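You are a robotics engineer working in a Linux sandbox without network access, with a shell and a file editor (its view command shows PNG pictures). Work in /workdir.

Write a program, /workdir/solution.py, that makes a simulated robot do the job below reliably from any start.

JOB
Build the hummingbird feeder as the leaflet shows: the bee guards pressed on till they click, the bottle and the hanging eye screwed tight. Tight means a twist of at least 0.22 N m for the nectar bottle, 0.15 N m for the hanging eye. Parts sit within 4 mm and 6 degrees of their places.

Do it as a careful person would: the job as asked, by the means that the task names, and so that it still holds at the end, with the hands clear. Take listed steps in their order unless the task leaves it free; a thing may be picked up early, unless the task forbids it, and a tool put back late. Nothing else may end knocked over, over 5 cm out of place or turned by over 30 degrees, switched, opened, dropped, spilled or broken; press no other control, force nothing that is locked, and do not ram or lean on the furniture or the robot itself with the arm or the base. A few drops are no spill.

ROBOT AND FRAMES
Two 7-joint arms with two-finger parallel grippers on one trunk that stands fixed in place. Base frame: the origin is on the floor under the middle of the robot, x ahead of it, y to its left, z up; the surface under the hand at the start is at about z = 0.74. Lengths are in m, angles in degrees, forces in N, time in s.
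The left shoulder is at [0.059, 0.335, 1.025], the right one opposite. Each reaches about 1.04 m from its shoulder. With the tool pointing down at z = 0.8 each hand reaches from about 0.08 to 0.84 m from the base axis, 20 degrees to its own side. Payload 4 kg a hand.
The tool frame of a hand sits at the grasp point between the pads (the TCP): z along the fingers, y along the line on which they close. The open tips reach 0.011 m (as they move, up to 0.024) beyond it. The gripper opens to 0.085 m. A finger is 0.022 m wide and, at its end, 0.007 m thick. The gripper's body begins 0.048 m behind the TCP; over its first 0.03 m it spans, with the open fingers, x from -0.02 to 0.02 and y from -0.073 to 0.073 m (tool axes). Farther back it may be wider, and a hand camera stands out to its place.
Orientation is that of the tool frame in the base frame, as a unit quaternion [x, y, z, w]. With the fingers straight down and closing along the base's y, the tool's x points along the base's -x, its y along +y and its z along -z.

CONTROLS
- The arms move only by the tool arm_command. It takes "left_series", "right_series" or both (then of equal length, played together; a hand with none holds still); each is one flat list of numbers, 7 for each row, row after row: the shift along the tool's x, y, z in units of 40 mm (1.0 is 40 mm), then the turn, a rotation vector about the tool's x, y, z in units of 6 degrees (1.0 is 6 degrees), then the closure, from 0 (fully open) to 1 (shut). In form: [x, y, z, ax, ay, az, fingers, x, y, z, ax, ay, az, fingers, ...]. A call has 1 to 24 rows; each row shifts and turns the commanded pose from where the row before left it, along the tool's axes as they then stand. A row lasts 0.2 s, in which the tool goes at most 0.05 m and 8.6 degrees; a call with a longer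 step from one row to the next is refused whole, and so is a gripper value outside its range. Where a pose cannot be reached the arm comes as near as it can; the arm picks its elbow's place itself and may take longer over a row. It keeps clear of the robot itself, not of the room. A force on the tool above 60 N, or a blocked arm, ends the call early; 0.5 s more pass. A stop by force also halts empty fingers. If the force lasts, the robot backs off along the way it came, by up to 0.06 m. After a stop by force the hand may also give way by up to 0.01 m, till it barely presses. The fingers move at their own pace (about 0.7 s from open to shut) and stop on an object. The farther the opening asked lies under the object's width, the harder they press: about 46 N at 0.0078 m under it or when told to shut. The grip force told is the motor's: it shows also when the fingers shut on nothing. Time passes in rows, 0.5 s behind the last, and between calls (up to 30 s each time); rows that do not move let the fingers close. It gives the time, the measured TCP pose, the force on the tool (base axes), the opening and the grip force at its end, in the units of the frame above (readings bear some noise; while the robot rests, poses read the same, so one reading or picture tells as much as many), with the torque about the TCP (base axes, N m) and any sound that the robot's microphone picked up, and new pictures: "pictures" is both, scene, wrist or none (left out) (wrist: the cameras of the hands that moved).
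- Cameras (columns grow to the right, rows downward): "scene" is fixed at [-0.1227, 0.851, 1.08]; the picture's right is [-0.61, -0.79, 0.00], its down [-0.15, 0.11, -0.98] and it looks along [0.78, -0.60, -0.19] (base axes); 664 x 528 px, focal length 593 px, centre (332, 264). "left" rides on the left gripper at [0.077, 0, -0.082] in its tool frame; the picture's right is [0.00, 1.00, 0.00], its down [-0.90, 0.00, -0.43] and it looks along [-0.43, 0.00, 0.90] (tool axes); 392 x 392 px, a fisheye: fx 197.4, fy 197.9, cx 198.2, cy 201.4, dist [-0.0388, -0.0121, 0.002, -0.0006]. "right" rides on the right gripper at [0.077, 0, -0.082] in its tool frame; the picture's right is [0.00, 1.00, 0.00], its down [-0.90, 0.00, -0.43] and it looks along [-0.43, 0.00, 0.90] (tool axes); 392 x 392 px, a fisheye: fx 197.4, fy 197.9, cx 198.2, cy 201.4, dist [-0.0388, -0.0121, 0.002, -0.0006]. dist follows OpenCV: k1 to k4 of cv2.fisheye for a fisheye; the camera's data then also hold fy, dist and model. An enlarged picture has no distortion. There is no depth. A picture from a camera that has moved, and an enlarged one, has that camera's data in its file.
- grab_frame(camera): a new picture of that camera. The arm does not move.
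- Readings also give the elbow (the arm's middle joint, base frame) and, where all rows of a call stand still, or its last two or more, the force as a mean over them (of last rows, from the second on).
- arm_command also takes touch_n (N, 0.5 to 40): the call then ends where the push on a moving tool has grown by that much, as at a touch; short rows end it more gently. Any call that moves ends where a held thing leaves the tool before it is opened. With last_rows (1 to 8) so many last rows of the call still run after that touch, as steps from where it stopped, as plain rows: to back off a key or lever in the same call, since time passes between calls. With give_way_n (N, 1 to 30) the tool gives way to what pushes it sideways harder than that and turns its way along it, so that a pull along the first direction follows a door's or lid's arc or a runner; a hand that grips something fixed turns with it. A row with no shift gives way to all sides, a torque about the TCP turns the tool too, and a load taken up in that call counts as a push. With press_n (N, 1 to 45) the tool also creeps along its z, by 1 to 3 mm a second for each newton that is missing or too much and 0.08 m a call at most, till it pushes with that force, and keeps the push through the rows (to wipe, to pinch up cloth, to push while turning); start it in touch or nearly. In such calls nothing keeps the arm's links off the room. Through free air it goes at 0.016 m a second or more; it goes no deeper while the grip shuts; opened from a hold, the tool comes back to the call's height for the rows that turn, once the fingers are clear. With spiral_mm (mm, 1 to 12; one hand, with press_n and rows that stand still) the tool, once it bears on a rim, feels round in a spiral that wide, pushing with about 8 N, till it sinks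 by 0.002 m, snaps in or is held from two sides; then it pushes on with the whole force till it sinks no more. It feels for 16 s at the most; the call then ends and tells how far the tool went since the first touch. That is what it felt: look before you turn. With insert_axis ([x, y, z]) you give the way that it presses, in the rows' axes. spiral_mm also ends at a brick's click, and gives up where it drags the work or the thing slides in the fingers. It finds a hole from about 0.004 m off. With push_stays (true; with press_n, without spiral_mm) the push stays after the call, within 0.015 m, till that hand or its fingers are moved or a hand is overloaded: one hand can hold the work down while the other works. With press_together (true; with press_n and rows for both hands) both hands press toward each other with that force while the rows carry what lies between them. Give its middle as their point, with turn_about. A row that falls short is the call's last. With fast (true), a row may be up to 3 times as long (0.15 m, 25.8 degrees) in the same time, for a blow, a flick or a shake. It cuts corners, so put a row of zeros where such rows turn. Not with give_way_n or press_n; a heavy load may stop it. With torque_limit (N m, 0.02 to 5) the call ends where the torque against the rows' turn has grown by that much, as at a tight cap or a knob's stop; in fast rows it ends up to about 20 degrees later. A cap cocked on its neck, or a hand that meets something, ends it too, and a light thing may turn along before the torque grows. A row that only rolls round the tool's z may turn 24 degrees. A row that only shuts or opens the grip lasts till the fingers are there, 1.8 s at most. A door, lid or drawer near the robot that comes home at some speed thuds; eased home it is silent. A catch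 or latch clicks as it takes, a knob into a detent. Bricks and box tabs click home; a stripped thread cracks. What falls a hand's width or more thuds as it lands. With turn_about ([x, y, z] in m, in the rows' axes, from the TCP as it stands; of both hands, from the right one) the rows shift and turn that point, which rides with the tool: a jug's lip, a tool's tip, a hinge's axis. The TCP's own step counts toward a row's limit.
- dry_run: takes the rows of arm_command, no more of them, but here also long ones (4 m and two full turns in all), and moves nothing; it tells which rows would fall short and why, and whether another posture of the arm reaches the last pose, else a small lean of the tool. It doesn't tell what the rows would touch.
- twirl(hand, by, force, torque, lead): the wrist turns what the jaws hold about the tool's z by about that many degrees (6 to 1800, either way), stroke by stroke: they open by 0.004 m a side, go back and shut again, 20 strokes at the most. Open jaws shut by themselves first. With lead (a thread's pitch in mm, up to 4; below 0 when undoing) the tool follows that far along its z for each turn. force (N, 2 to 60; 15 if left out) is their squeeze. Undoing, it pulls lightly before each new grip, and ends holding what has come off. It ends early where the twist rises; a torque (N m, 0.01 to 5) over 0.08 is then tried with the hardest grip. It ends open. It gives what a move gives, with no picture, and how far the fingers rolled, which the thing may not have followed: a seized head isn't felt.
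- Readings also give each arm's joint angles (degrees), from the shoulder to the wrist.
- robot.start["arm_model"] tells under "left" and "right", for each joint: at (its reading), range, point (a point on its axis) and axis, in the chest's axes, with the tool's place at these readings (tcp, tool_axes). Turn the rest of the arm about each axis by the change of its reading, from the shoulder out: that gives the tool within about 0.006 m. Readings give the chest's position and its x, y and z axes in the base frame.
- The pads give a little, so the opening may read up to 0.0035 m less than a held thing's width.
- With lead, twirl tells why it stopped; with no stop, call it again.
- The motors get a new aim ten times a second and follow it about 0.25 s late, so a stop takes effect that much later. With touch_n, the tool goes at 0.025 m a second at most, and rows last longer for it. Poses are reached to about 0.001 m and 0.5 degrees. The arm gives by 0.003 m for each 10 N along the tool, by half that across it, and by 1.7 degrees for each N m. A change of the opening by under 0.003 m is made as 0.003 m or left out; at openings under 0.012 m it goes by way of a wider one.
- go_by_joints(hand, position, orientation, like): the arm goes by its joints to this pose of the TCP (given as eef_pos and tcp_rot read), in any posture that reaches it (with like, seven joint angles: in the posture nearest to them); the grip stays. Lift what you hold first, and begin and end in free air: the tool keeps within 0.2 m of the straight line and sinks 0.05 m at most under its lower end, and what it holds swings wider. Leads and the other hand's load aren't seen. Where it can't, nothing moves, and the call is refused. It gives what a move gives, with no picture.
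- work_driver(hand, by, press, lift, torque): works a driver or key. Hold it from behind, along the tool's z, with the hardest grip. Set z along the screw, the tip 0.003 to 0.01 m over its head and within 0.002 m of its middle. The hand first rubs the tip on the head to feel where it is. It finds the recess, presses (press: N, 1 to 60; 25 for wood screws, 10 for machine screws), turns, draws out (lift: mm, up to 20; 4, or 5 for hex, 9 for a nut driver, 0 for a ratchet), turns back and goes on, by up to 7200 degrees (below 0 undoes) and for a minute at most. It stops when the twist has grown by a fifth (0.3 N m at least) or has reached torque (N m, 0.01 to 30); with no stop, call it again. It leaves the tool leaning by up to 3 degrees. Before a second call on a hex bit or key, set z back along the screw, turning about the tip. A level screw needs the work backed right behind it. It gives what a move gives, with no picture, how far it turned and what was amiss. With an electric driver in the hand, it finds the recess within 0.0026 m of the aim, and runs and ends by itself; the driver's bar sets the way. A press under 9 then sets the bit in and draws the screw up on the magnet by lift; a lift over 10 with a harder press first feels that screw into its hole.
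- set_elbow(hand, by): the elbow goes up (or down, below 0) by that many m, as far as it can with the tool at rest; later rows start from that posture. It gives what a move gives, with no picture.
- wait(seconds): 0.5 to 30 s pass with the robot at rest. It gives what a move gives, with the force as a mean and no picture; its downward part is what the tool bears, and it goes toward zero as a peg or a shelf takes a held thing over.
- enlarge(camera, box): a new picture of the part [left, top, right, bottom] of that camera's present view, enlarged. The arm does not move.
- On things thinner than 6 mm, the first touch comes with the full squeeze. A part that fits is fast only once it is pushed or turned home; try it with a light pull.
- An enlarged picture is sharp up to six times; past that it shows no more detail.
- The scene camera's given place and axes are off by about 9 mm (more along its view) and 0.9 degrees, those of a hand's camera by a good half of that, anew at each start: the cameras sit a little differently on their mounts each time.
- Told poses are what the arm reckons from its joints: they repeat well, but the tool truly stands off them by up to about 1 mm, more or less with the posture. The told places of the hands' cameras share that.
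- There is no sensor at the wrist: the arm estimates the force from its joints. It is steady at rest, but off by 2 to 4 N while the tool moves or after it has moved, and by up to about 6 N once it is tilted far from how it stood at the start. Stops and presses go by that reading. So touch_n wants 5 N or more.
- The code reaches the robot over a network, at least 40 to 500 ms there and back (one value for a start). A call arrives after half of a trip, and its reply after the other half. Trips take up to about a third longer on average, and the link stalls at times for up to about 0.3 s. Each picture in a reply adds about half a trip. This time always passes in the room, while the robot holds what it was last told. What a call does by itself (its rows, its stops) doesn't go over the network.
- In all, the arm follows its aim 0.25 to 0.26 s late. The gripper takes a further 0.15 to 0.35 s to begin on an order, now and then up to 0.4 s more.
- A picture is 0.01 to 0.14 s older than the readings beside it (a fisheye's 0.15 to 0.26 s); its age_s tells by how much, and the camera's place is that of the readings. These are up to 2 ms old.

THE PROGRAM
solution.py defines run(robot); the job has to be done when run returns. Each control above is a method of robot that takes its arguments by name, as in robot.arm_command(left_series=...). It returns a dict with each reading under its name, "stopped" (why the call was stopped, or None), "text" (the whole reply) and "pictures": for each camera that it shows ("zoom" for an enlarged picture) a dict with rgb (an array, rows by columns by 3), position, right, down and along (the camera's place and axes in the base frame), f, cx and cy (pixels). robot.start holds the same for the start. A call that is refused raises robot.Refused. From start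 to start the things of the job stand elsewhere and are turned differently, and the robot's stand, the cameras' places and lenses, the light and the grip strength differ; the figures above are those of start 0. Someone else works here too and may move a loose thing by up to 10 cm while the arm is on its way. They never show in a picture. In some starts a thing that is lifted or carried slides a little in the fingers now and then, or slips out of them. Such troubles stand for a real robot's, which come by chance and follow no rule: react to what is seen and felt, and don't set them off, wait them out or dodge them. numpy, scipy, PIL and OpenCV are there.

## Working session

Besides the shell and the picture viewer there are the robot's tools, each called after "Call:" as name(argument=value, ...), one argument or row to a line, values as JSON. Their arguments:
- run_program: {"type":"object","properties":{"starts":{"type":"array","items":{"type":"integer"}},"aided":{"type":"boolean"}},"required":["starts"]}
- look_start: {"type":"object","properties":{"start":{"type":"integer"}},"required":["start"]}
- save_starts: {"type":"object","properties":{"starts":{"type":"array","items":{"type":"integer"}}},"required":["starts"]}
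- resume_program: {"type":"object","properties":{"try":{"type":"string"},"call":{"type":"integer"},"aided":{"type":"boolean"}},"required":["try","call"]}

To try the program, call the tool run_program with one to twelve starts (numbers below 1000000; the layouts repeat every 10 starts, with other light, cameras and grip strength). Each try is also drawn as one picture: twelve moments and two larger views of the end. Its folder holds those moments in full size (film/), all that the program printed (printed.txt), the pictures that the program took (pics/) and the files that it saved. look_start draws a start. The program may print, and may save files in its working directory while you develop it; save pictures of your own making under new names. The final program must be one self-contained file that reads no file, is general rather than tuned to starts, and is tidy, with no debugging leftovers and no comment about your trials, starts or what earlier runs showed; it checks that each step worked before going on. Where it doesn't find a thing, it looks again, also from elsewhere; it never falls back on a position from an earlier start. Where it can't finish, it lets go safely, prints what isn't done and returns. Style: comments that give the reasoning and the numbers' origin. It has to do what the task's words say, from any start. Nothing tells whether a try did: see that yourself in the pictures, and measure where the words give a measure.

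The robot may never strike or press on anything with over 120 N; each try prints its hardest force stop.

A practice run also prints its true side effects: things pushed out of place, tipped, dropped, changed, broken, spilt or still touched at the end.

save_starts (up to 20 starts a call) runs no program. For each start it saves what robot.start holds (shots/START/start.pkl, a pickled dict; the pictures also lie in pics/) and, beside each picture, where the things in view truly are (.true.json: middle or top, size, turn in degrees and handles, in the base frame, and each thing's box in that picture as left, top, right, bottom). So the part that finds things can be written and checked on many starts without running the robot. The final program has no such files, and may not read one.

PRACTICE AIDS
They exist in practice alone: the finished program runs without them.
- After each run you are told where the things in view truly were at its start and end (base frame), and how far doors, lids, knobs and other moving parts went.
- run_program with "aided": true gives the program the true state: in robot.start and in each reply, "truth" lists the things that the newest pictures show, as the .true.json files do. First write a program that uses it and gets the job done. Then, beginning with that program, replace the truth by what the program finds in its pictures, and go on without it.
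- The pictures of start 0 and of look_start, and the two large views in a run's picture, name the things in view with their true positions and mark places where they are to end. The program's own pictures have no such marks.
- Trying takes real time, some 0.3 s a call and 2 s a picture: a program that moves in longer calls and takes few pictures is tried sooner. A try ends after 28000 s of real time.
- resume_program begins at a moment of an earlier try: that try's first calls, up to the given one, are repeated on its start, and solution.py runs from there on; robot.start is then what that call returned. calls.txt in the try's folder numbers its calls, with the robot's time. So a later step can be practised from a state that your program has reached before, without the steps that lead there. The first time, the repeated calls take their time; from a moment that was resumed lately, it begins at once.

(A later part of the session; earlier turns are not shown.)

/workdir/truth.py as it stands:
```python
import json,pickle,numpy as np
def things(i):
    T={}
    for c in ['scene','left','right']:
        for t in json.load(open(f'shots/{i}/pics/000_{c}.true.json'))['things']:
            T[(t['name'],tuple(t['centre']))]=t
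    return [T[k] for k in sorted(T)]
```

View /tmp/m1.png

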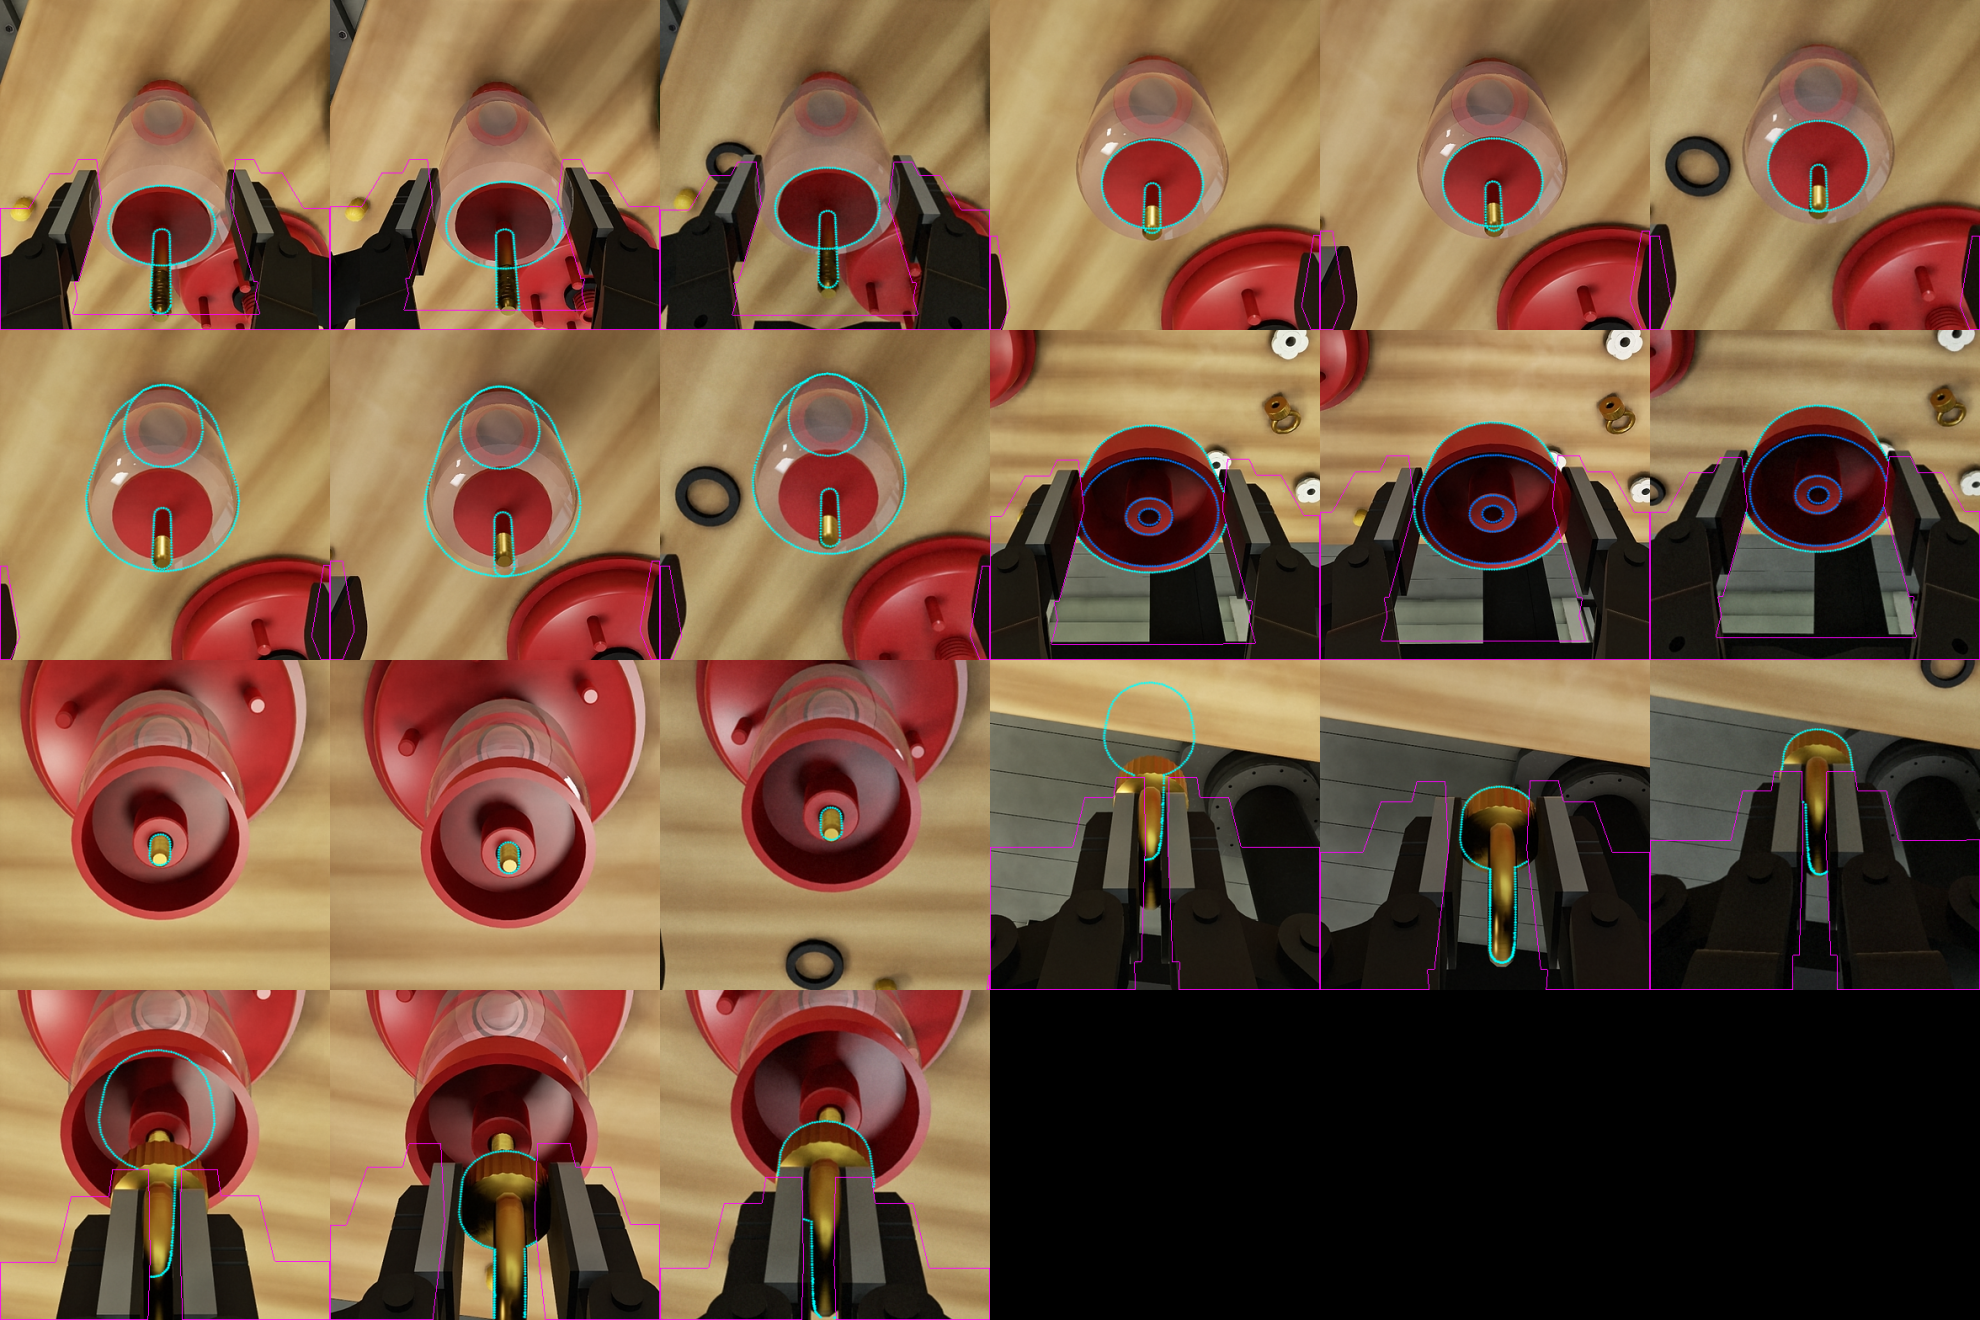

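View /workdir/start0/pics/000_scene.png

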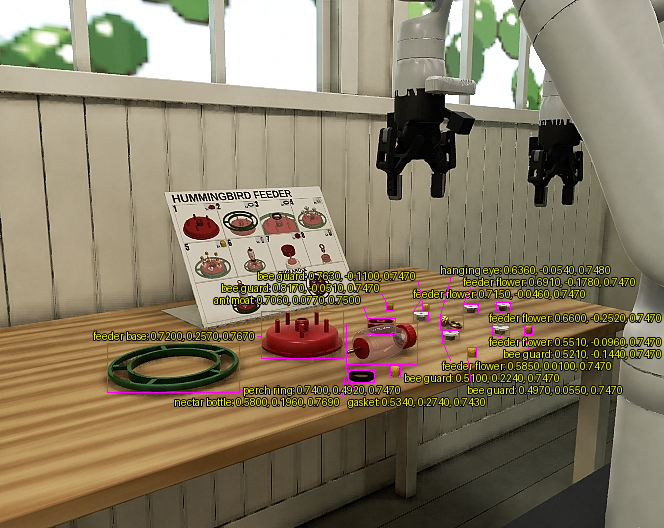

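```bash
cd /workdir; cat dev/t_det.py; grep -E "stroke|ramp|unload|regrip|tau" runs/010_start20/log.txt | cut -c1-170 | awk 'NR<=60' ; grep -n -i "short" runs/*/log.txt | head -3 | cut -c1-400
```

```text
import sys;sys.path[:0]=['/workdir/dev','/workdir']
from vt import *
import truth
M=pickle.load(open('dev/mounts3.pkl','rb'));ims=[]
NAME={'flower':'feeder flower'}
for s in map(int,sys.argv[1:]):
    R=Room();t0=time.process_time();V=[]
    for f in files(f'011_start{s}','sv_'):
        h=load(f)['hand'];V.append(mkview(f,M.get((s,h),np.zeros(6))))
    for v in V: R.chart(v)
    t1=time.process_time()
    for v in sorted(V,key=lambda v:v.lens is not None): R.notice(v)
    T=truth.things(s%10);out=[]
    for p in R.parts:
        n=NAME.get(p.kind.name,p.kind.name);t=min([t for t in T if t['name']==n],key=lambda t:apart(t['centre'],p.middle));e=apart(t['centre'],p.middle)*1e3
        dy=''
        if p.pose.lean>20: dy='/%.0f,%.0f'%(p.pose.lean,nearest(azimuth(p.pose.axis)-t['yaw']-(180 if n=='nectar bottle' else -90),0))
        elif p.kind.shape.period: dy='/%.0f'%nearest(p.pose.yaw-t['yaw']+18,0,72)
        out.append(f"{n.split()[-1][:3]}{e:.0f}{dy}")
    print(s,len(R.parts),[h for h in('left','right') if (s,h) in M],'%.1f %.1f'%(t1-t0,time.process_time()-t1),' '.join(sorted(out)))
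    H=R.relief(0.005,R.parts);im=cv2.applyColorMap(np.clip(np.sqrt((H-TABLE+1e-6)/0.3)*255,0,255).astype(np.uint8),cv2.COLORMAP_JET)[::-1,::-1,::-1].copy();im[R.top[::-1,::-1]==0]//=3;ims.append(im)
sheet(ims,3)
   tau 0.020000000000000018
159.8 stroke tot 240 tau 0.123 RF [2.9, 1.7, -2.3] RT 0.13 LT -0.04 LF [-0.3, -1.1, -1.5] lag -0.33 z 0.8725 q7 101.6  
[167.8] regrip l p=[0.7193,0.2572,0.8686] e=[-0.7,0.2,-0.9] [-0.3,0.3,0.0] F=[-2.2,0.0,-0.2] T=[0.06,-0.23,-0.01] w=0.0 gf=34.7 q7=-101.2  
   tau 0.14976
172.2 stroke tot 480 tau 0.013 RF [3.2, 1.3, -2.7] RT 0.21 LT 0.03 LF [-1.0, 0.2, -1.3] lag -0.33 z 0.8665 q7 101.0  
[180.1] regrip l p=[0.7192,0.2571,0.8618] e=[-0.8,0.1,-1.7] [-0.2,0.4,-0.3] F=[-1.3,-0.1,-1.5] T=[-0.05,-0.17,0.1] w=0.0 gf=35.3 q7=-100.7  
   tau 0.10535999999999998
181.8 ramp tot 495 tau 0.092 RF [2.8, 1.6, -2.3] RT 0.16 LT 0.17 LF [-0.5, 1.1, -2.2] lag -0.02 z 0.8609 q7 -89.1  
182.7 ramp tot 510 tau 0.105 RF [2.7, 1.6, -2.3] RT 0.15 LT 0.01 LF [0.1, 0.3, -0.3] lag -0.27 z 0.861 q7 -77.4  
183.7 ramp tot 525 tau 0.103 RF [2.9, 1.7, -2.0] RT 0.15 LT 0.2 LF [-1.6, 0.1, -0.5] lag -0.20 z 0.8609 q7 -66.2  
184.6 ramp tot 540 tau 0.118 RF [2.9, 1.8, -2.0] RT 0.14 LT -0.02 LF [-2.1, 0.2, -1.1] lag -0.38 z 0.8611 q7 -55.1  
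185.4 ramp tot 555 tau -0.062 RF [3.2, 0.8, -1.8] RT 0.26 LT 0.06 LF [-0.8, -0.8, -1.8] lag -0.12 z 0.8607 q7 -44.5  
187.1 ramp tot 570 tau -0.103 RF [3.5, 0.8, -1.8] RT 0.29 LT -0.07 LF [-1.0, -0.2, -2.6] lag 0.07 z 0.8614 q7 -34.0  
188.7 ramp tot 585 tau -0.102 RF [3.5, 0.8, -1.8] RT 0.29 LT -0.09 LF [-2.7, 0.6, -1.0] lag 0.10 z 0.8608 q7 -23.2  
190.4 ramp tot 600 tau -0.102 RF [3.5, 0.8, -1.8] RT 0.29 LT -0.03 LF [-2.3, -1.1, -3.0] lag 0.07 z 0.8616 q7 -12.2  
191.3 ramp tot 615 tau 0.004 RF [3.3, 1.4, -1.6] RT 0.22 LT -0.05 LF [-1.5, -0.6, -1.1] lag -0.17 z 0.8607 q7 -0.8  
193.0 ramp tot 630 tau -0.006 RF [3.3, 1.4, -1.6] RT 0.23 LT -0.05 LF [-1.7, 2.1, -1.9] lag -0.02 z 0.8614 q7 10.8  
194.0 ramp tot 645 tau 0.009 RF [3.7, 1.8, -1.4] RT 0.22 LT 0.03 LF [-0.6, 0.5, -2.8] lag -0.16 z 0.8611 q7 23.3  
194.9 ramp tot 660 tau 0.019 RF [3.7, 1.8, -1.4] RT 0.21 LT 0.04 LF [-2.1, 0.1, -2.5] lag -0.25 z 0.8618 q7 37.5  
196.0 ramp tot 675 tau 0.006 RF [3.8, 1.8, -1.5] RT 0.22 LT 0.16 LF [-2.6, 0.1, -0.8] lag -0.10 z 0.8609 q7 51.4  
197.0 ramp tot 690 tau 0.009 RF [3.7, 1.8, -1.4] RT 0.22 LT 0.17 LF [-3.1, 0.3, -1.0] lag -0.11 z 0.8607 q7 65.6  
197.9 ramp tot 705 tau 0.034 RF [3.7, 1.9, -1.4] RT 0.2 LT 0.04 LF [-1.4, 0.4, -0.5] lag -0.11 z 0.8613 q7 79.9  
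199.7 ramp tot 720 tau 0.019 RF [3.7, 1.8, -1.4] RT 0.21 LT -0.11 LF [0.8, 2.1, -1.5] lag 0.03 z 0.8609 q7 94.2  
200.6 ramp tot 735 tau 0.016 RF [3.8, 1.8, -1.4] RT 0.21 LT 0.1 LF [-1.0, 1.6, -1.9] lag -0.27 z 0.8605 q7 109.1  
201.6 ramp tot 750 tau 0.019 RF [3.7, 1.8, -1.4] RT 0.21 LT 0.01 LF [-2.8, 1.3, -1.1] lag -0.04 z 0.8602 q7 123.6  
[209.3] regrip l p=[0.7194,0.2571,0.8559] e=[-0.6,0.1,-1.3] [-0.2,0.4,0.1] F=[-0.9,1.1,-0.6] T=[0.03,-0.04,0.12] w=0.0 gf=35.5 q7=-73.1  
   tau 0.28892999999999996
210.2 ramp tot 753 tau 0.278 RF [2.6, 2.6, -3.5] RT 0.03 LT 0.0 LF [-0.4, 0.2, 0.7] lag -0.19 z 0.8561 q7 -70.1  
211.1 ramp tot 756 tau 0.289 RF [2.7, 2.7, -3.5] RT 0.02 LT 0.02 LF [-0.9, 0.5, 0.7] lag -0.03 z 0.856 q7 -67.5  
212.0 ramp tot 759 tau 0.274 RF [2.7, 2.6, -3.6] RT 0.03 LT -0.06 LF [-0.8, -0.2, -0.7] lag -0.22 z 0.8559 q7 -64.5  
212.8 ramp tot 762 tau 0.289 RF [2.7, 2.7, -3.5] RT 0.02 LT 0.03 LF [-1.5, 0.9, 0.5] lag 0.01 z 0.8559 q7 -61.8  
213.7 ramp tot 765 tau 0.283 RF [2.6, 2.7, -3.4] RT 0.03 LT 0.01 LF [-2.1, 0.4, -0.1] lag -0.20 z 0.8558 q7 -58.8  
214.6 ramp tot 768 tau 0.293 RF [2.6, 2.7, -3.5] RT 0.02 LT 0.07 LF [-1.9, 0.6, -0.1] lag 0.16 z 0.8558 q7 -56.4  
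215.5 ramp tot 771 tau 0.283 RF [2.6, 2.7, -3.5] RT 0.03 LT 0.06 LF [-1.7, 0.9, -1.2] lag -0.15 z 0.8557 q7 -53.3  
216.6 ramp tot 774 tau 0.289 RF [2.7, 2.7, -3.5] RT 0.02 LT -0.04 LF [-2.2, -0.8, -0.9] lag 0.18 z 0.8567 q7 -50.9  
217.4 ramp tot 777 tau 0.304 RF [2.7, 2.8, -3.4] RT 0.01 LT 0.08 LF [-1.7, 1.9, -1.4] lag -0.00 z 0.8568 q7 -47.5  
218.3 ramp tot 780 tau 0.300 RF [2.8, 2.8, -3.3] RT 0.01 LT 0.06 LF [-1.3, 2.2, 0.5] lag -0.08 z 0.8562 q7 -44.6  
219.2 ramp tot 783 tau 0.314 RF [2.7, 2.8, -3.4] RT 0.0 LT 0.03 LF [0.4, 1.8, -0.3] lag -0.05 z 0.856 q7 -41.8  
220.1 ramp tot 786 tau 0.314 RF [2.7, 2.8, -3.4] RT 0.0 LT 0.11 LF [-1.4, 0.6, -1.6] lag 0.13 z 0.856 q7 -39.1  
220.9 ramp tot 789 tau 0.304 RF [2.7, 2.8, -3.3] RT 0.01 LT 0.04 LF [-1.7, 0.6, -1.2] lag -0.10 z 0.856 q7 -36.2  
221.8 ramp tot 792 tau 0.304 RF [2.7, 2.8, -3.4] RT 0.01 LT 0.13 LF [-1.0, -0.7, -2.0] lag -0.04 z 0.856 q7 -32.9  
222.8 ramp tot 795 tau 0.294 RF [2.7, 2.8, -3.3] RT 0.02 LT 0.01 LF [-1.0, -0.4, -1.8] lag -0.23 z 0.8569 q7 -30.0  
223.7 ramp tot 798 tau 0.304 RF [2.7, 2.8, -3.4] RT 0.01 LT 0.03 LF [-1.4, 0.8, -0.2] lag -0.17 z 0.856 q7 -27.3  
224.6 ramp tot 801 tau 0.304 RF [2.7, 2.8, -3.3] RT 0.01 LT -0.07 LF [-0.6, 0.6, -1.8] lag -0.03 z 0.856 q7 -24.7  
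225.5 ramp tot 804 tau 0.304 RF [2.7, 2.8, -3.3] RT 0.01 LT 0.1 LF [-1.0, 1.5, -1.5] lag -0.26 z 0.8563 q7 -21.6  
226.4 ramp tot 807 tau 0.309 RF [2.7, 2.9, -3.4] RT 0.01 LT 0.06 LF [-0.3, -0.2, -1.7] lag 0.02 z 0.8563 q7 -19.1  
227.3 ramp tot 810 tau 0.304 RF [2.7, 2.8, -3.4] RT 0.01 LT 0.0 LF [0.0, -0.9, -2.1] lag 0.07 z 0.8564 q7 -16.3  
228.2 ramp tot 813 tau 0.294 RF [2.7, 2.8, -3.4] RT 0.02 LT -0.09 LF [0.2, -0.5, -2.7] lag -0.21 z 0.8563 q7 -13.3  
229.1 ramp tot 816 tau 0.294 RF [2.7, 2.8, -3.3] RT 0.02 LT 0.19 LF [-0.8, 1.0, -1.0] lag 0.11 z 0.8563 q7 -10.8  
230.0 ramp tot 819 tau 0.312 RF [2.6, 2.9, -3.3] RT 0.01 LT -0.03 LF [-1.3, 1.4, -1.5] lag -0.13 z 0.8562 q7 -7.8  
230.9 ramp tot 822 tau 0.307 RF [2.6, 2.8, -3.4] RT 0.01 LT 0.13 LF [-2.3, 0.5, -1.1] lag -0.14 z 0.8566 q7 -5.1  
231.8 ramp tot 825 tau 0.306 RF [2.5, 2.9, -3.5] RT 0.02 LT 0.14 LF [-0.7, 0.5, -2.4] lag -0.02 z 0.8563 q7 -2.0  
232.7 ramp tot 828 tau 0.301 RF [2.5, 2.8, -3.5] RT 0.02 LT 0.16 LF [-0.9, -0.1, -1.2] lag -0.12 z 0.8562 q7 0.6  
233.6 ramp tot 831 tau 0.301 RF [2.5, 2.8, -3.5] RT 0.02 LT 0.0 LF [-2.0, 0.2, -1.4] lag -0.22 z 0.8563 q7 3.5  
234.5 ramp tot 834 tau 0.316 RF [2.5, 2.9, -3.5] RT 0.01 LT 0.04 LF [-1.2, 1.5, -0.2] lag 0.03 z 0.8563 q7 6.1  
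235.4 ramp tot 837 tau 0.296 RF [2.5, 2.9, -3.5] RT 0.03 LT 0.01 LF [-3.0, -0.1, -1.4] lag 0.05 z 0.8562 q7 8.9  
236.3 ramp tot 840 tau 0.291 RF [2.5, 2.8, -3.5] RT 0.03 LT 0.06 LF [-2.2, 0.5, -1.8] lag -0.04 z 0.856 q7 11.7  
237.2 ramp tot 843 tau 0.301 RF [2.5, 2.8, -3.5] RT 0.02 LT -0.03 LF [-2.0, 2.5, -0.6] lag -0.14 z 0.8564 q7 14.5  
238.0 ramp tot 846 tau 0.306 RF [2.5, 2.9, -3.5] RT 0.02 LT 0.09 LF [-0.4, 1.5, -0.2] lag -0.02 z 0.8561 q7 17.1  
238.9 ramp tot 849 tau 0.306 RF [2.5, 2.9, -3.5] RT 0.02 LT 0.17 LF [-1.3, 1.5, -1.2] lag 0.11 z 0.8562 q7 19.7  
runs/006_start0/log.txt:16:[39.0] hover gasket l p=[0.53,0.2584,0.8667] e=[-4.0,-15.6,53.2] [0.1,-0.1,0.1] F=[-0.2,-1.7,-0.8] T=[0.24,-0.29,0.03] w=0.0549 gf=0.0 q7=175.3  ['left hand out of reach, approached as far as the arm can: row 2 (row 2: joint 5, 7 at its end (1 is at the shoulder); short by 0.017 m and 0.0 degrees)']
runs/006_start0/log.txt:29:[52.4]  l p=[0.6653,0.2613,0.9563] e=[45.3,-38.7,6.3] [-0.0,-0.3,0.8] F=[1.5,-0.7,-0.2] T=[0.13,0.08,0.05] w=0.0468 gf=0.0 q7=175.4  ['left hand out of reach, approached as far as the arm can: row 3 (row 3: joint 5, 7 at its end (1 is at the shoulder); short by 0.037 m and 1.0 degrees)']
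runs/006_start0/log.txt:30:[54.2] hover l p=[0.6611,0.2691,0.9524] e=[81.1,-101.9,39.4] [-0.0,-0.3,1.6] F=[-1.2,-1.4,-0.2] T=[0.25,-0.4,-0.01] w=0.0777 gf=0.1 q7=175.5  ['left hand out of reach, approached as far as the arm can: row 1 (row 1: joint 5, 7 at its end (1 is at the shoulder); short by 0.034 m and 1.0 degrees)']
```

```bash
cd /workdir; ls runs/011_start40 | grep png | tr '\n' ' '; ls runs/011_start41 | grep png | tail -32 | tr '\n' ' '; grep -E "lower|sank|push|spiral|top press" runs/011_start41/log.txt | cut -c1-200 | head -40
```

```text
001_sv_fish.png 002_sv_tile.png 003_sv_tile.png 004_sv_tile.png 005_sv_tile.png 006_cal.png 007_cal.png 008_cal.png 009_cal.png film.png 061_flower_grip.png 062_flower_before.png 063_flower_over.png 064_flower_on.png 065_all.png 066_flower_hover.png 067_flower_grip.png 068_flower_before.png 069_flower_over.png 070_flower_on.png 071_all.png 072_guard_hover.png 073_guard_grip.png 074_guard_before.png 075_guard_over.png 076_guard_on.png 077_guard_on2.png 078_all.png 079_guard_hover.png 080_guard_grip.png 081_guard_before.png 082_guard_over.png 083_guard_on.png 084_all.png 085_guard_hover.png 086_guard_grip.png 087_guard_before.png 088_guard_over.png 089_guard_on.png 090_guard_on2.png 091_top feeder.png film.png [119.8] lower l p=[0.5665,0.1597,0.7747] e=[0.0,0.0,0.0] [0.0,0.0,0.0] F=[0.2,1.5,2.3] T=[-0.32,0.0,0.04] w=0.0076 gf=33.0 q7=-4.5 stopped in row 2 (left hand): the force on the tool changed by as muc
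[134.6] lower l p=[0.6264,0.224,0.8137] e=[-0.6,-0.1,0.7] [-0.2,0.3,0.3] F=[-1.1,-1.0,2.5] T=[0.0,-0.19,-0.05] w=0.0104 gf=10.5 q7=-25.0  
[140.0] hover flower l p=[0.5472,-0.0056,0.8038] e=[0.2,-1.6,1.1] [0.0,0.1,0.3] F=[-0.3,1.2,1.2] T=[-0.39,-0.02,-0.01] w=0.0452 gf=0.0 q7=-30.6  
  true {'name': 'feeder flower', 'centre': [0.559, 0.228, 0.807], 'size': [0.032, 0.03, 0.014], 'yaw': -12.0, 'tilt': 0, 'foot_top_z': [0.8, 0.814]} {'name': 'feeder base', 'centre': [0.626, 0.237, 0.
[148.7] lower l p=[0.5817,0.2243,0.8017] e=[-0.8,0.0,0.0] [0.0,0.2,0.2] F=[-0.2,0.2,3.5] T=[-0.12,-0.15,0.03] w=0.0304 gf=19.0 q7=-18.3  
{'name': 'feeder flower', 'centre': [0.582, 0.224, 0.777], 'size': [0.032, 0.03, 0.014], 'yaw': -11.0, 'tilt': 0, 'foot_top_z': [0.77, 0.784]}
[154.4] hover flower l p=[0.5596,-0.1188,0.8065] e=[0.7,-0.7,1.5] [-0.4,0.2,0.4] F=[-0.4,0.5,1.3] T=[0.03,0.01,-0.06] w=0.0445 gf=0.1 q7=-22.4  
  true {'name': 'feeder flower', 'centre': [0.577, 0.277, 0.806], 'size': [0.032, 0.03, 0.014], 'yaw': -151.0, 'tilt': 0, 'foot_top_z': [0.799, 0.813]} {'name': 'feeder base', 'centre': [0.626, 0.237,
[164.5] lower l p=[0.5935,0.2751,0.8044] e=[-1.0,-1.3,0.4] [-0.0,0.2,0.2] F=[-1.5,1.5,2.6] T=[-0.24,-0.13,-0.21] w=0.0304 gf=18.3 q7=-32.4  
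{'name': 'feeder flower', 'centre': [0.6, 0.275, 0.777], 'size': [0.032, 0.03, 0.014], 'yaw': -150.0, 'tilt': 0, 'foot_top_z': [0.77, 0.784]}
[170.3] hover flower l p=[0.6988,0.109,0.8057] e=[-0.5,0.1,0.7] [-0.2,0.2,0.4] F=[-0.8,0.9,0.3] T=[-0.18,-0.12,-0.14] w=0.0448 gf=0.0 q7=-14.7  
  true {'name': 'feeder flower', 'centre': [0.604, 0.196, 0.807], 'size': [0.032, 0.03, 0.014], 'yaw': -158.0, 'tilt': 0, 'foot_top_z': [0.8, 0.814]} {'name': 'feeder base', 'centre': [0.626, 0.237, 0
[177.9] lower l p=[0.6207,0.1916,0.822] e=[0.0,0.0,0.0] [0.0,0.0,0.0] F=[1.3,-0.8,1.5] T=[0.09,0.08,-0.02] w=0.0304 gf=19.0 q7=-28.9 stopped in row 1 (left hand): the force on the tool changed by as m
[181.6] spiral l p=[0.6217,0.1919,0.8] e=[0.0,0.0,0.0] [0.0,0.0,0.0] F=[0.1,0.1,1.5] T=[-0.03,-0.14,-0.01] w=0.0304 gf=18.6 q7=-30.8 stopped in row 1 (left hand): it sank and bears again, or is held f
{'name': 'feeder flower', 'centre': [0.627, 0.191, 0.777], 'size': [0.032, 0.03, 0.014], 'yaw': -158.0, 'tilt': 0, 'foot_top_z': [0.77, 0.784]}
[195.1] lower l p=[0.5789,0.2244,0.821] e=[0.0,0.0,0.0] [0.0,0.0,0.0] F=[-1.9,0.4,0.9] T=[-0.14,-0.1,0.02] w=0.0156 gf=32.7 q7=-32.7 stopped in row 4 (left hand): the force on the tool changed by as m
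  sank 0.0058
[196.0] push l p=[0.5793,0.2245,0.8212] e=[0.4,0.1,4.2] [0.1,-0.3,0.0] F=[-3.6,1.1,7.6] T=[-0.08,0.01,-0.01] w=0.0156 gf=32.4 q7=-32.9  
[196.8] push l p=[0.5793,0.2241,0.8152] e=[0.4,-0.3,2.2] [0.1,-0.1,-0.1] F=[-0.5,0.6,2.6] T=[-0.07,-0.08,0.07] w=0.0152 gf=32.6 q7=-33.2  
[197.7] push l p=[0.5795,0.224,0.8148] e=[0.6,-0.4,5.8] [0.1,-0.4,-0.1] F=[-4.1,1.6,11.2] T=[-0.11,-0.07,0.07] w=0.0152 gf=33.1 q7=-33.4  
[198.5] push l p=[0.58,0.2242,0.8141] e=[1.1,-0.1,9.1] [-0.0,-0.6,-0.1] F=[-4.0,0.7,16.5] T=[-0.13,0.05,0.0] w=0.0152 gf=32.7 q7=-33.6  
[199.4] push l p=[0.5801,0.224,0.8136] e=[1.2,-0.3,12.6] [0.2,-0.9,-0.2] F=[-6.4,1.9,22.6] T=[-0.19,0.09,0.0] w=0.0152 gf=32.8 q7=-33.8  
[200.3] push l p=[0.5807,0.2236,0.8106] e=[1.9,-0.7,13.6] [0.1,-1.0,-0.2] F=[-4.8,2.6,22.9] T=[-0.28,0.01,-0.06] w=0.0152 gf=32.1 q7=-34.2  ['heard: snap']
  sank 0.0162
[206.8] top press l p=[0.5811,0.2239,0.8243] e=[0.0,0.0,0.0] [0.0,0.0,0.0] F=[-2.4,-0.5,5.1] T=[0.1,-0.04,-0.11] w=0.0 gf=23.1 q7=-32.4 stopped in row 8 (left hand): the force on the tool changed by a
[221.9] lower l p=[0.5962,0.2759,0.8198] e=[0.0,0.0,0.0] [0.0,0.0,0.0] F=[-1.6,-0.4,1.9] T=[-0.01,-0.09,0.2] w=0.0152 gf=32.7 q7=-34.7 stopped in row 4 (left hand): the force on the tool changed by as
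  sank 0.0069
[239.6] spiral l p=[0.5946,0.279,0.8122] e=[0.0,0.0,0.0] [0.0,0.0,0.0] F=[-1.8,-3.4,11.2] T=[0.2,0.12,0.1] w=0.0152 gf=32.8 q7=-31.7  ['the left tool went since the first touch: [-0.0011, 0.0038, -0.0
  sank 0.0145
[257.2] lower l p=[0.6293,0.1984,0.8199] e=[0.0,0.0,0.0] [0.0,0.0,0.0] F=[-1.0,-1.4,2.2] T=[0.13,0.01,0.02] w=0.0152 gf=33.4 q7=-33.9 stopped in row 3 (left hand): the force on the tool changed by as 
  sank 0.0067
[264.7] spiral l p=[0.6283,0.1933,0.8144] e=[0.0,0.0,0.0] [0.0,0.0,0.0] F=[-2.3,0.3,2.3] T=[-0.05,-0.09,0.1] w=0.0152 gf=33.1 q7=-33.9 stopped in row 1 (left hand): it sank and bears again, or is held
  sank 0.0122
[272.9] top press l p=[0.5917,0.2266,0.825] e=[0.0,0.0,0.0] [0.0,0.0,0.0] F=[-2.4,-0.4,6.0] T=[0.22,-0.07,0.02] w=0.0 gf=22.9 q7=-31.1 stopped in row 8 (left hand): the force on the tool changed by as
```

```bash
cd /workdir; grep -E "stroke|ramp|unload|regrip|TRUE|lower" runs/010_start20/log.txt | awk '/lower/{n++} n>=5' | sed -E 's/RF \[[^]]*\] RT [-0-9.]+//; s/LF \[[^]]*\]//' | cut -c1-120 | awk '!/ramp/ || NR%4==0' | head -90
```

```text
   TRUE feeder flower [0.715, -0.046, 0.747] 58.0 0 [0.74, 0.754]
   TRUE feeder flower [0.66, -0.252, 0.747] 138.0 0 [0.74, 0.754]
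   TRUE feeder flower [0.551, -0.096, 0.747] 89.0 0 [0.74, 0.754]
   TRUE feeder flower [0.691, -0.178, 0.747] -15.0 0 [0.74, 0.754]
post [0.68326277 0.22931651 0.794     ] {'name': 'feeder flower', 'centre': [0.682, 0.229, 0.808], 'size': [0.032, 0.03,
[66.9] lower l p=[0.6819,0.2291,0.7997] e=[0.6,-0.2,1.0] [-0.3,0.0,0.2] F=[-2.5,0.0,0.0] T=[0.01,-0.21,0.04] w=0.0304 gf
{'name': 'feeder flower', 'centre': [0.683, 0.229, 0.777], 'size': [0.032, 0.03, 0.014], 'yaw': 26.0, 'tilt': 0, 'foot_t
{'name': 'feeder flower', 'centre': [0.683, 0.229, 0.777], 'size': [0.032, 0.03, 0.014], 'yaw': 26.0, 'tilt': 0, 'foot_t
   TRUE feeder base [0.719, 0.257, 0.767] 90.0 0 [0.74, 0.794]
   TRUE bee guard [0.521, -0.144, 0.747] -50.0 0 [0.74, 0.755]
   TRUE bee guard [0.511, 0.224, 0.748] 60.0 0 [0.74, 0.755]
   TRUE bee guard [0.817, -0.052, 0.747] 140.0 0 [0.74, 0.755]
   TRUE bee guard [0.763, -0.11, 0.747] 180.0 0 [0.74, 0.755]
   TRUE bee guard [0.497, 0.055, 0.747] -147.0 0 [0.74, 0.755]
[82.7] lower l p=[0.682,0.2305,0.8134] e=[0.0,0.0,0.0] [0.0,0.0,0.0] F=[-0.7,-0.2,1.0] T=[0.04,0.03,0.03] w=0.0157 gf=44
   TRUE feeder base [0.72, 0.257, 0.767] 90.0 0 [0.74, 0.794]
   TRUE hanging eye [0.637, -0.055, 0.748] -52.0 105 [0.731, 0.765]
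   TRUE hanging eye [0.344, 0.453, 0.469] 7.0 68 [0.444, 0.494]
[119.6] lower l p=[0.5395,0.434,0.8199] e=[0.0,0.0,0.0] [0.0,0.0,0.0] F=[-0.6,0.8,2.3] T=[0.04,-0.05,-0.01] w=0.0243 gf=
   TRUE hanging eye [-0.974, 0.883, 0.015] 71.0 82 [-0.008, 0.037]
   TRUE hanging eye [-0.982, 0.882, 0.008] 58.0 104 [-0.01, 0.026]
   TRUE nectar bottle [0.56, 0.472, 0.769] -169.0 90 [0.735, 0.802]
   TRUE feeder base [0.72, 0.257, 0.767] 90.0 0 [0.74, 0.794]
   TRUE nectar bottle [0.56, 0.472, 0.769] -169.0 90 [0.735, 0.802]
[141.7] lower l p=[0.7194,0.2566,0.8788] e=[-0.6,-0.4,-0.2] [-0.3,0.4,0.0] F=[-0.2,0.3,0.0] T=[0.0,-0.12,-0.07] w=0.0 gf
   TRUE feeder base [0.72, 0.257, 0.767] 90.0 0 [0.74, 0.794]
   TRUE nectar bottle [0.56, 0.472, 0.769] -169.0 90 [0.735, 0.802]
   TRUE feeder base [0.72, 0.257, 0.767] 90.0 0 [0.74, 0.794]
159.8 stroke tot 240 tau 0.123  LT -0.04  lag -0.33 z 0.8725 q7 101.6  
   TRUE feeder base [0.72, 0.257, 0.767] 90.0 0 [0.74, 0.794]
   TRUE nectar bottle [0.56, 0.472, 0.769] -169.0 90 [0.735, 0.802]
[167.8] regrip l p=[0.7193,0.2572,0.8686] e=[-0.7,0.2,-0.9] [-0.3,0.3,0.0] F=[-2.2,0.0,-0.2] T=[0.06,-0.23,-0.01] w=0.0 
172.2 stroke tot 480 tau 0.013  LT 0.03  lag -0.33 z 0.8665 q7 101.0  
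   TRUE feeder base [0.72, 0.257, 0.767] 90.0 0 [0.74, 0.794]
   TRUE nectar bottle [0.56, 0.472, 0.769] -169.0 90 [0.735, 0.802]
[180.1] regrip l p=[0.7192,0.2571,0.8618] e=[-0.8,0.1,-1.7] [-0.2,0.4,-0.3] F=[-1.3,-0.1,-1.5] T=[-0.05,-0.17,0.1] w=0.0
184.6 ramp tot 540 tau 0.118  LT -0.02  lag -0.38 z 0.8611 q7 -55.1  
190.4 ramp tot 600 tau -0.102  LT -0.03  lag 0.07 z 0.8616 q7 -12.2  
194.9 ramp tot 660 tau 0.019  LT 0.04  lag -0.25 z 0.8618 q7 37.5  
199.7 ramp tot 720 tau 0.019  LT -0.11  lag 0.03 z 0.8609 q7 94.2  
   TRUE feeder base [0.72, 0.257, 0.767] 90.0 0 [0.74, 0.794]
   TRUE nectar bottle [0.56, 0.472, 0.769] -169.0 90 [0.735, 0.802]
[209.3] regrip l p=[0.7194,0.2571,0.8559] e=[-0.6,0.1,-1.3] [-0.2,0.4,0.1] F=[-0.9,1.1,-0.6] T=[0.03,-0.04,0.12] w=0.0 g
212.0 ramp tot 759 tau 0.274  LT -0.06  lag -0.22 z 0.8559 q7 -64.5  
215.5 ramp tot 771 tau 0.283  LT 0.06  lag -0.15 z 0.8557 q7 -53.3  
219.2 ramp tot 783 tau 0.314  LT 0.03  lag -0.05 z 0.856 q7 -41.8  
222.8 ramp tot 795 tau 0.294  LT 0.01  lag -0.23 z 0.8569 q7 -30.0  
226.4 ramp tot 807 tau 0.309  LT 0.06  lag 0.02 z 0.8563 q7 -19.1  
230.0 ramp tot 819 tau 0.312  LT -0.03  lag -0.13 z 0.8562 q7 -7.8  
233.6 ramp tot 831 tau 0.301  LT 0.0  lag -0.22 z 0.8563 q7 3.5  
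237.2 ramp tot 843 tau 0.301  LT -0.03  lag -0.14 z 0.8564 q7 14.5  
240.7 ramp tot 855 tau 0.212  LT 0.03  lag -0.04 z 0.8567 q7 26.4  
244.4 ramp tot 867 tau 0.197  LT -0.04  lag -0.05 z 0.8566 q7 37.3  
247.9 ramp tot 879 tau 0.197  LT 0.06  lag -0.05 z 0.8566 q7 48.3  
251.5 ramp tot 891 tau 0.275  LT 0.06  lag 0.05 z 0.8564 q7 59.6  
255.1 ramp tot 903 tau 0.265  LT 0.03  lag -0.24 z 0.8569 q7 70.8  
258.7 ramp tot 915 tau 0.271  LT 0.09  lag -0.02 z 0.8563 q7 81.6  
262.2 ramp tot 927 tau 0.261  LT 0.0  lag 0.06 z 0.8562 q7 93.1  
265.8 ramp tot 939 tau 0.280  LT 0.03  lag 0.03 z 0.8564 q7 104.0  
269.4 ramp tot 951 tau 0.276  LT 0.0  lag 0.17 z 0.8563 q7 114.9  
273.0 ramp tot 963 tau 0.276  LT 0.08  lag -0.05 z 0.8562 q7 126.1  
   TRUE feeder base [0.72, 0.257, 0.767] 90.0 0 [0.74, 0.794]
   TRUE nectar bottle [0.56, 0.472, 0.769] -169.0 90 [0.735, 0.802]
275.3 unload tot 964 tau 0.281  LT 0.04  lag -0.07 z 0.8562 q7 127.1  
   TRUE ant moat [0.706, 0.077, 0.75] -106.0 0 [0.74, 0.76]
   TRUE ant moat [0.566, 0.472, 0.824] -106.0 0 [0.814, 0.834]
   TRUE nectar bottle [0.56, 0.472, 0.769] -169.0 90 [0.735, 0.802]
[309.5] lower l p=[0.5645,0.472,0.8228] e=[0.0,0.0,0.0] [0.0,0.0,0.0] F=[-2.0,1.5,-0.2] T=[-0.04,-0.44,0.05] w=0.0528 gf
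   TRUE ant moat [0.565, 0.472, 0.807] -106.0 1 [0.797, 0.818]
   TRUE nectar bottle [0.56, 0.472, 0.769] -169.0 90 [0.736, 0.802]
   TRUE ant moat [0.564, 0.473, 0.807] -106.0 0 [0.797, 0.817]
   TRUE nectar bottle [0.56, 0.472, 0.769] -169.0 90 [0.735, 0.802]
   TRUE hanging eye [-0.982, 0.882, 0.008] 58.0 104 [-0.01, 0.026]
   TRUE hanging eye [-0.982, 0.882, 0.008] 58.0 104 [-0.01, 0.026]
   TRUE nectar bottle [0.56, 0.472, 0.769] -169.0 90 [0.735, 0.802]
   TRUE hanging eye [-0.982, 0.882, 0.008] 58.0 104 [-0.01, 0.026]
[343.9] lower l p=[0.5612,0.4776,0.841] e=[0.0,0.0,0.0] [0.0,0.0,0.0] F=[-0.1,0.7,1.8] T=[0.01,0.01,0.06] w=0.0 gf=35.1 
   TRUE nectar bottle [0.56, 0.472, 0.769] -169.0 90 [0.736, 0.802]
   TRUE hanging eye [-0.982, 0.882, 0.008] 58.0 104 [-0.01, 0.026]
   TRUE feeder base [0.72, 0.257, 0.767] 90.0 0 [0.74, 0.794]
356.7 stroke tot 180 tau -0.226  LT 0.01  lag -0.23 z 0.8411 q7 138.9  
   TRUE feeder base [0.72, 0.257, 0.767] 90.0 0 [0.74, 0.794]
   TRUE hanging eye [-0.982, 0.882, 0.008] 58.0 104 [-0.01, 0.026]
[363.1] regrip l p=[0.5612,0.4765,0.8375] e=[0.0,-1.1,-0.6] [-0.1,-0.1,0.2] F=[-0.3,-0.2,-0.4] T=[0.07,-0.02,0.14] w=0.0
366.1 stroke tot 360 tau -0.150  LT 0.17  lag -0.23 z 0.8365 q7 139.1  
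   TRUE feeder base [0.72, 0.257, 0.767] 90.0 0 [0.74, 0.794]
   TRUE hanging eye [-0.982, 0.882, 0.008] 58.0 104 [-0.01, 0.026]
[371.7] regrip l p=[0.5611,0.4765,0.8325] e=[-0.1,-1.1,-1.0] [-0.3,-0.1,0.2] F=[-2.0,1.7,-1.1] T=[-0.16,-0.16,0.07] w=0.
374.6 stroke tot 540 tau -0.033  LT 0.15  lag -0.00 z 0.8319 q7 138.4  
   TRUE feeder base [0.72, 0.257, 0.767] 90.0 0 [0.74, 0.794]
```

```bash
cd /workdir; for s in 0 10; do echo == $s; grep -E "stroke|ramp|unload|regrip|TRUE nectar|TRUE feeder base" runs/010_start$s/log.txt | sed -E 's/RF \[[^]]*\] RT [-0-9.]+//; s/LF \[[^]]*\]//' | cut -c1-110 | tail -62 | awk 'NR<14 || NR%3==0' ; done
```

```text
== 0
   TRUE feeder base [0.722, 0.26, 0.767] 90.0 0 [0.74, 0.794]
   TRUE nectar bottle [0.722, 0.26, 0.851] 152.0 0 [0.778, 0.923]
[151.0] regrip l p=[0.7221,0.2598,0.8871] e=[-0.4,-0.5,2.6] [-0.1,0.1,0.4] F=[-2.0,-1.0,4.8] T=[0.33,-0.2,0.01
151.9 ramp tot 495 tau 0.185  LT 0.07  lag 0.37 z 0.887 q7 -96.3  
152.9 ramp tot 510 tau 0.204  LT -0.08  lag 0.26 z 0.8869 q7 -84.6  
153.8 ramp tot 525 tau 0.189  LT -0.13  lag 0.46 z 0.8868 q7 -73.7  
154.7 ramp tot 540 tau 0.188  LT 0.03  lag 0.26 z 0.8866 q7 -62.3  
155.6 ramp tot 555 tau 0.204  LT -0.08  lag 0.18 z 0.8865 q7 -51.2  
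156.5 ramp tot 570 tau 0.227  LT -0.16  lag 0.16 z 0.8864 q7 -40.2  
157.4 ramp tot 585 tau 0.224  LT -0.04  lag 0.43 z 0.8863 q7 -29.2  
158.3 ramp tot 600 tau 0.219  LT 0.01  lag 0.49 z 0.8862 q7 -17.9  
159.2 ramp tot 615 tau 0.242  LT 0.0  lag 0.33 z 0.8861 q7 -6.0  
160.2 ramp tot 630 tau 0.228  LT -0.1  lag 0.13 z 0.886 q7 6.1  
162.1 ramp tot 660 tau 0.211  LT 0.12  lag 0.35 z 0.8857 q7 34.2  
164.9 ramp tot 705 tau 0.223  LT -0.05  lag 0.14 z 0.8853 q7 77.3  
167.7 ramp tot 738 tau 0.393  LT 0.23  lag 0.71 z 0.8855 q7 108.6  
   TRUE nectar bottle [0.723, 0.256, 0.849] -109.0 1 [0.776, 0.922]
178.1 ramp tot 759 tau 0.399  LT 0.24  lag 0.98 z 0.8871 q7 -74.5  
180.8 ramp tot 768 tau 0.621  LT 0.44  lag 1.01 z 0.8874 q7 -66.2  
183.6 ramp tot 777 tau 0.756  LT 0.63  lag 1.01 z 0.8883 q7 -57.9  
186.4 ramp tot 786 tau 0.810  LT 0.84  lag 1.28 z 0.8891 q7 -49.8  
189.1 ramp tot 795 tau 0.836  LT 0.89  lag 1.41 z 0.89 q7 -41.5  
192.0 ramp tot 804 tau 0.812  LT 0.87  lag 1.45 z 0.8905 q7 -33.0  
194.7 ramp tot 813 tau 1.009  LT 1.04  lag 1.52 z 0.8909 q7 -24.7  
197.4 ramp tot 822 tau 1.420  LT 1.21  lag 1.61 z 0.8918 q7 -16.4  
200.1 ramp tot 831 tau 1.540  LT 1.2  lag 1.70 z 0.8926 q7 -8.1  
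202.8 ramp tot 840 tau 1.349  LT 1.06  lag 1.17 z 0.8949 q7 0.7  
205.4 ramp tot 849 tau 1.289  LT 0.92  lag 0.65 z 0.8973 q7 10.1  
   TRUE feeder base [0.694, 0.282, 0.772] 137.0 5 [0.737, 0.807]
== 10
152.3 ramp tot 591 tau 0.295  LT 0.03  lag 0.15 z 0.8846 q7 -26.8  
153.1 ramp tot 593 tau 0.270  LT 0.08  lag -0.03 z 0.8846 q7 -24.7  
153.9 ramp tot 595 tau 0.285  LT 0.12  lag 0.13 z 0.8845 q7 -23.0  
154.8 ramp tot 597 tau 0.230  LT 0.14  lag -0.05 z 0.8845 q7 -20.9  
155.6 ramp tot 612 tau 0.248  LT 0.13  lag 0.04 z 0.8847 q7 -9.9  
156.4 ramp tot 614 tau 0.232  LT 0.01  lag -0.04 z 0.8845 q7 -7.7  
157.3 ramp tot 629 tau 0.145  LT 0.07  lag 0.14 z 0.8844 q7 4.2  
158.1 ramp tot 644 tau 0.129  LT -0.06  lag 0.06 z 0.8844 q7 16.8  
159.0 ramp tot 659 tau 0.159  LT 0.16  lag 0.08 z 0.8839 q7 31.0  
159.9 ramp tot 674 tau 0.123  LT -0.01  lag 0.17 z 0.884 q7 44.9  
160.8 ramp tot 689 tau 0.081  LT 0.05  lag 0.04 z 0.8838 q7 59.2  
161.7 ramp tot 704 tau 0.115  LT 0.12  lag 0.10 z 0.8838 q7 73.8  
162.6 ramp tot 719 tau 0.086  LT 0.07  lag 0.08 z 0.8836 q7 88.3  
164.5 ramp tot 749 tau 0.365  LT 0.87  lag 0.90 z 0.8852 q7 115.7  
[171.6] regrip l p=[0.7205,0.2442,0.8856] e=[0.6,0.6,3.4] [-0.5,-0.3,-0.1] F=[-0.2,-1.4,3.8] T=[0.18,0.01,0.11
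174.1 ramp tot 768 tau 0.370  LT 0.61  lag 0.91 z 0.8866 q7 -67.4  
176.6 ramp tot 774 tau 0.571  LT 0.62  lag 0.90 z 0.887 q7 -61.9  
179.1 ramp tot 780 tau 0.610  LT 0.69  lag 0.83 z 0.8876 q7 -56.4  
181.9 ramp tot 786 tau 0.622  LT 0.86  lag 1.18 z 0.8883 q7 -51.1  
184.3 ramp tot 792 tau 0.694  LT 1.24  lag 1.29 z 0.889 q7 -45.6  
186.9 ramp tot 798 tau 0.975  LT 1.26  lag 1.43 z 0.8897 q7 -40.1  
189.5 ramp tot 804 tau 1.077  LT 1.07  lag 1.34 z 0.8899 q7 -34.4  
192.0 ramp tot 810 tau 1.039  LT 1.28  lag 1.32 z 0.8908 q7 -28.6  
194.5 ramp tot 816 tau 1.228  LT 1.36  lag 1.40 z 0.8911 q7 -23.3  
197.1 ramp tot 822 tau 1.122  LT 1.11  lag 0.97 z 0.8918 q7 -17.3  
199.7 ramp tot 828 tau 1.051  LT 0.99  lag 1.07 z 0.8921 q7 -11.8  
202.2 ramp tot 834 tau 1.194  LT 1.33  lag 1.32 z 0.8924 q7 -6.5  
204.7 ramp tot 840 tau 1.020  LT 1.04  lag 0.66 z 0.8938 q7 0.3  
   TRUE feeder base [0.709, 0.256, 0.785] 98.0 17 [0.732, 0.838]
```

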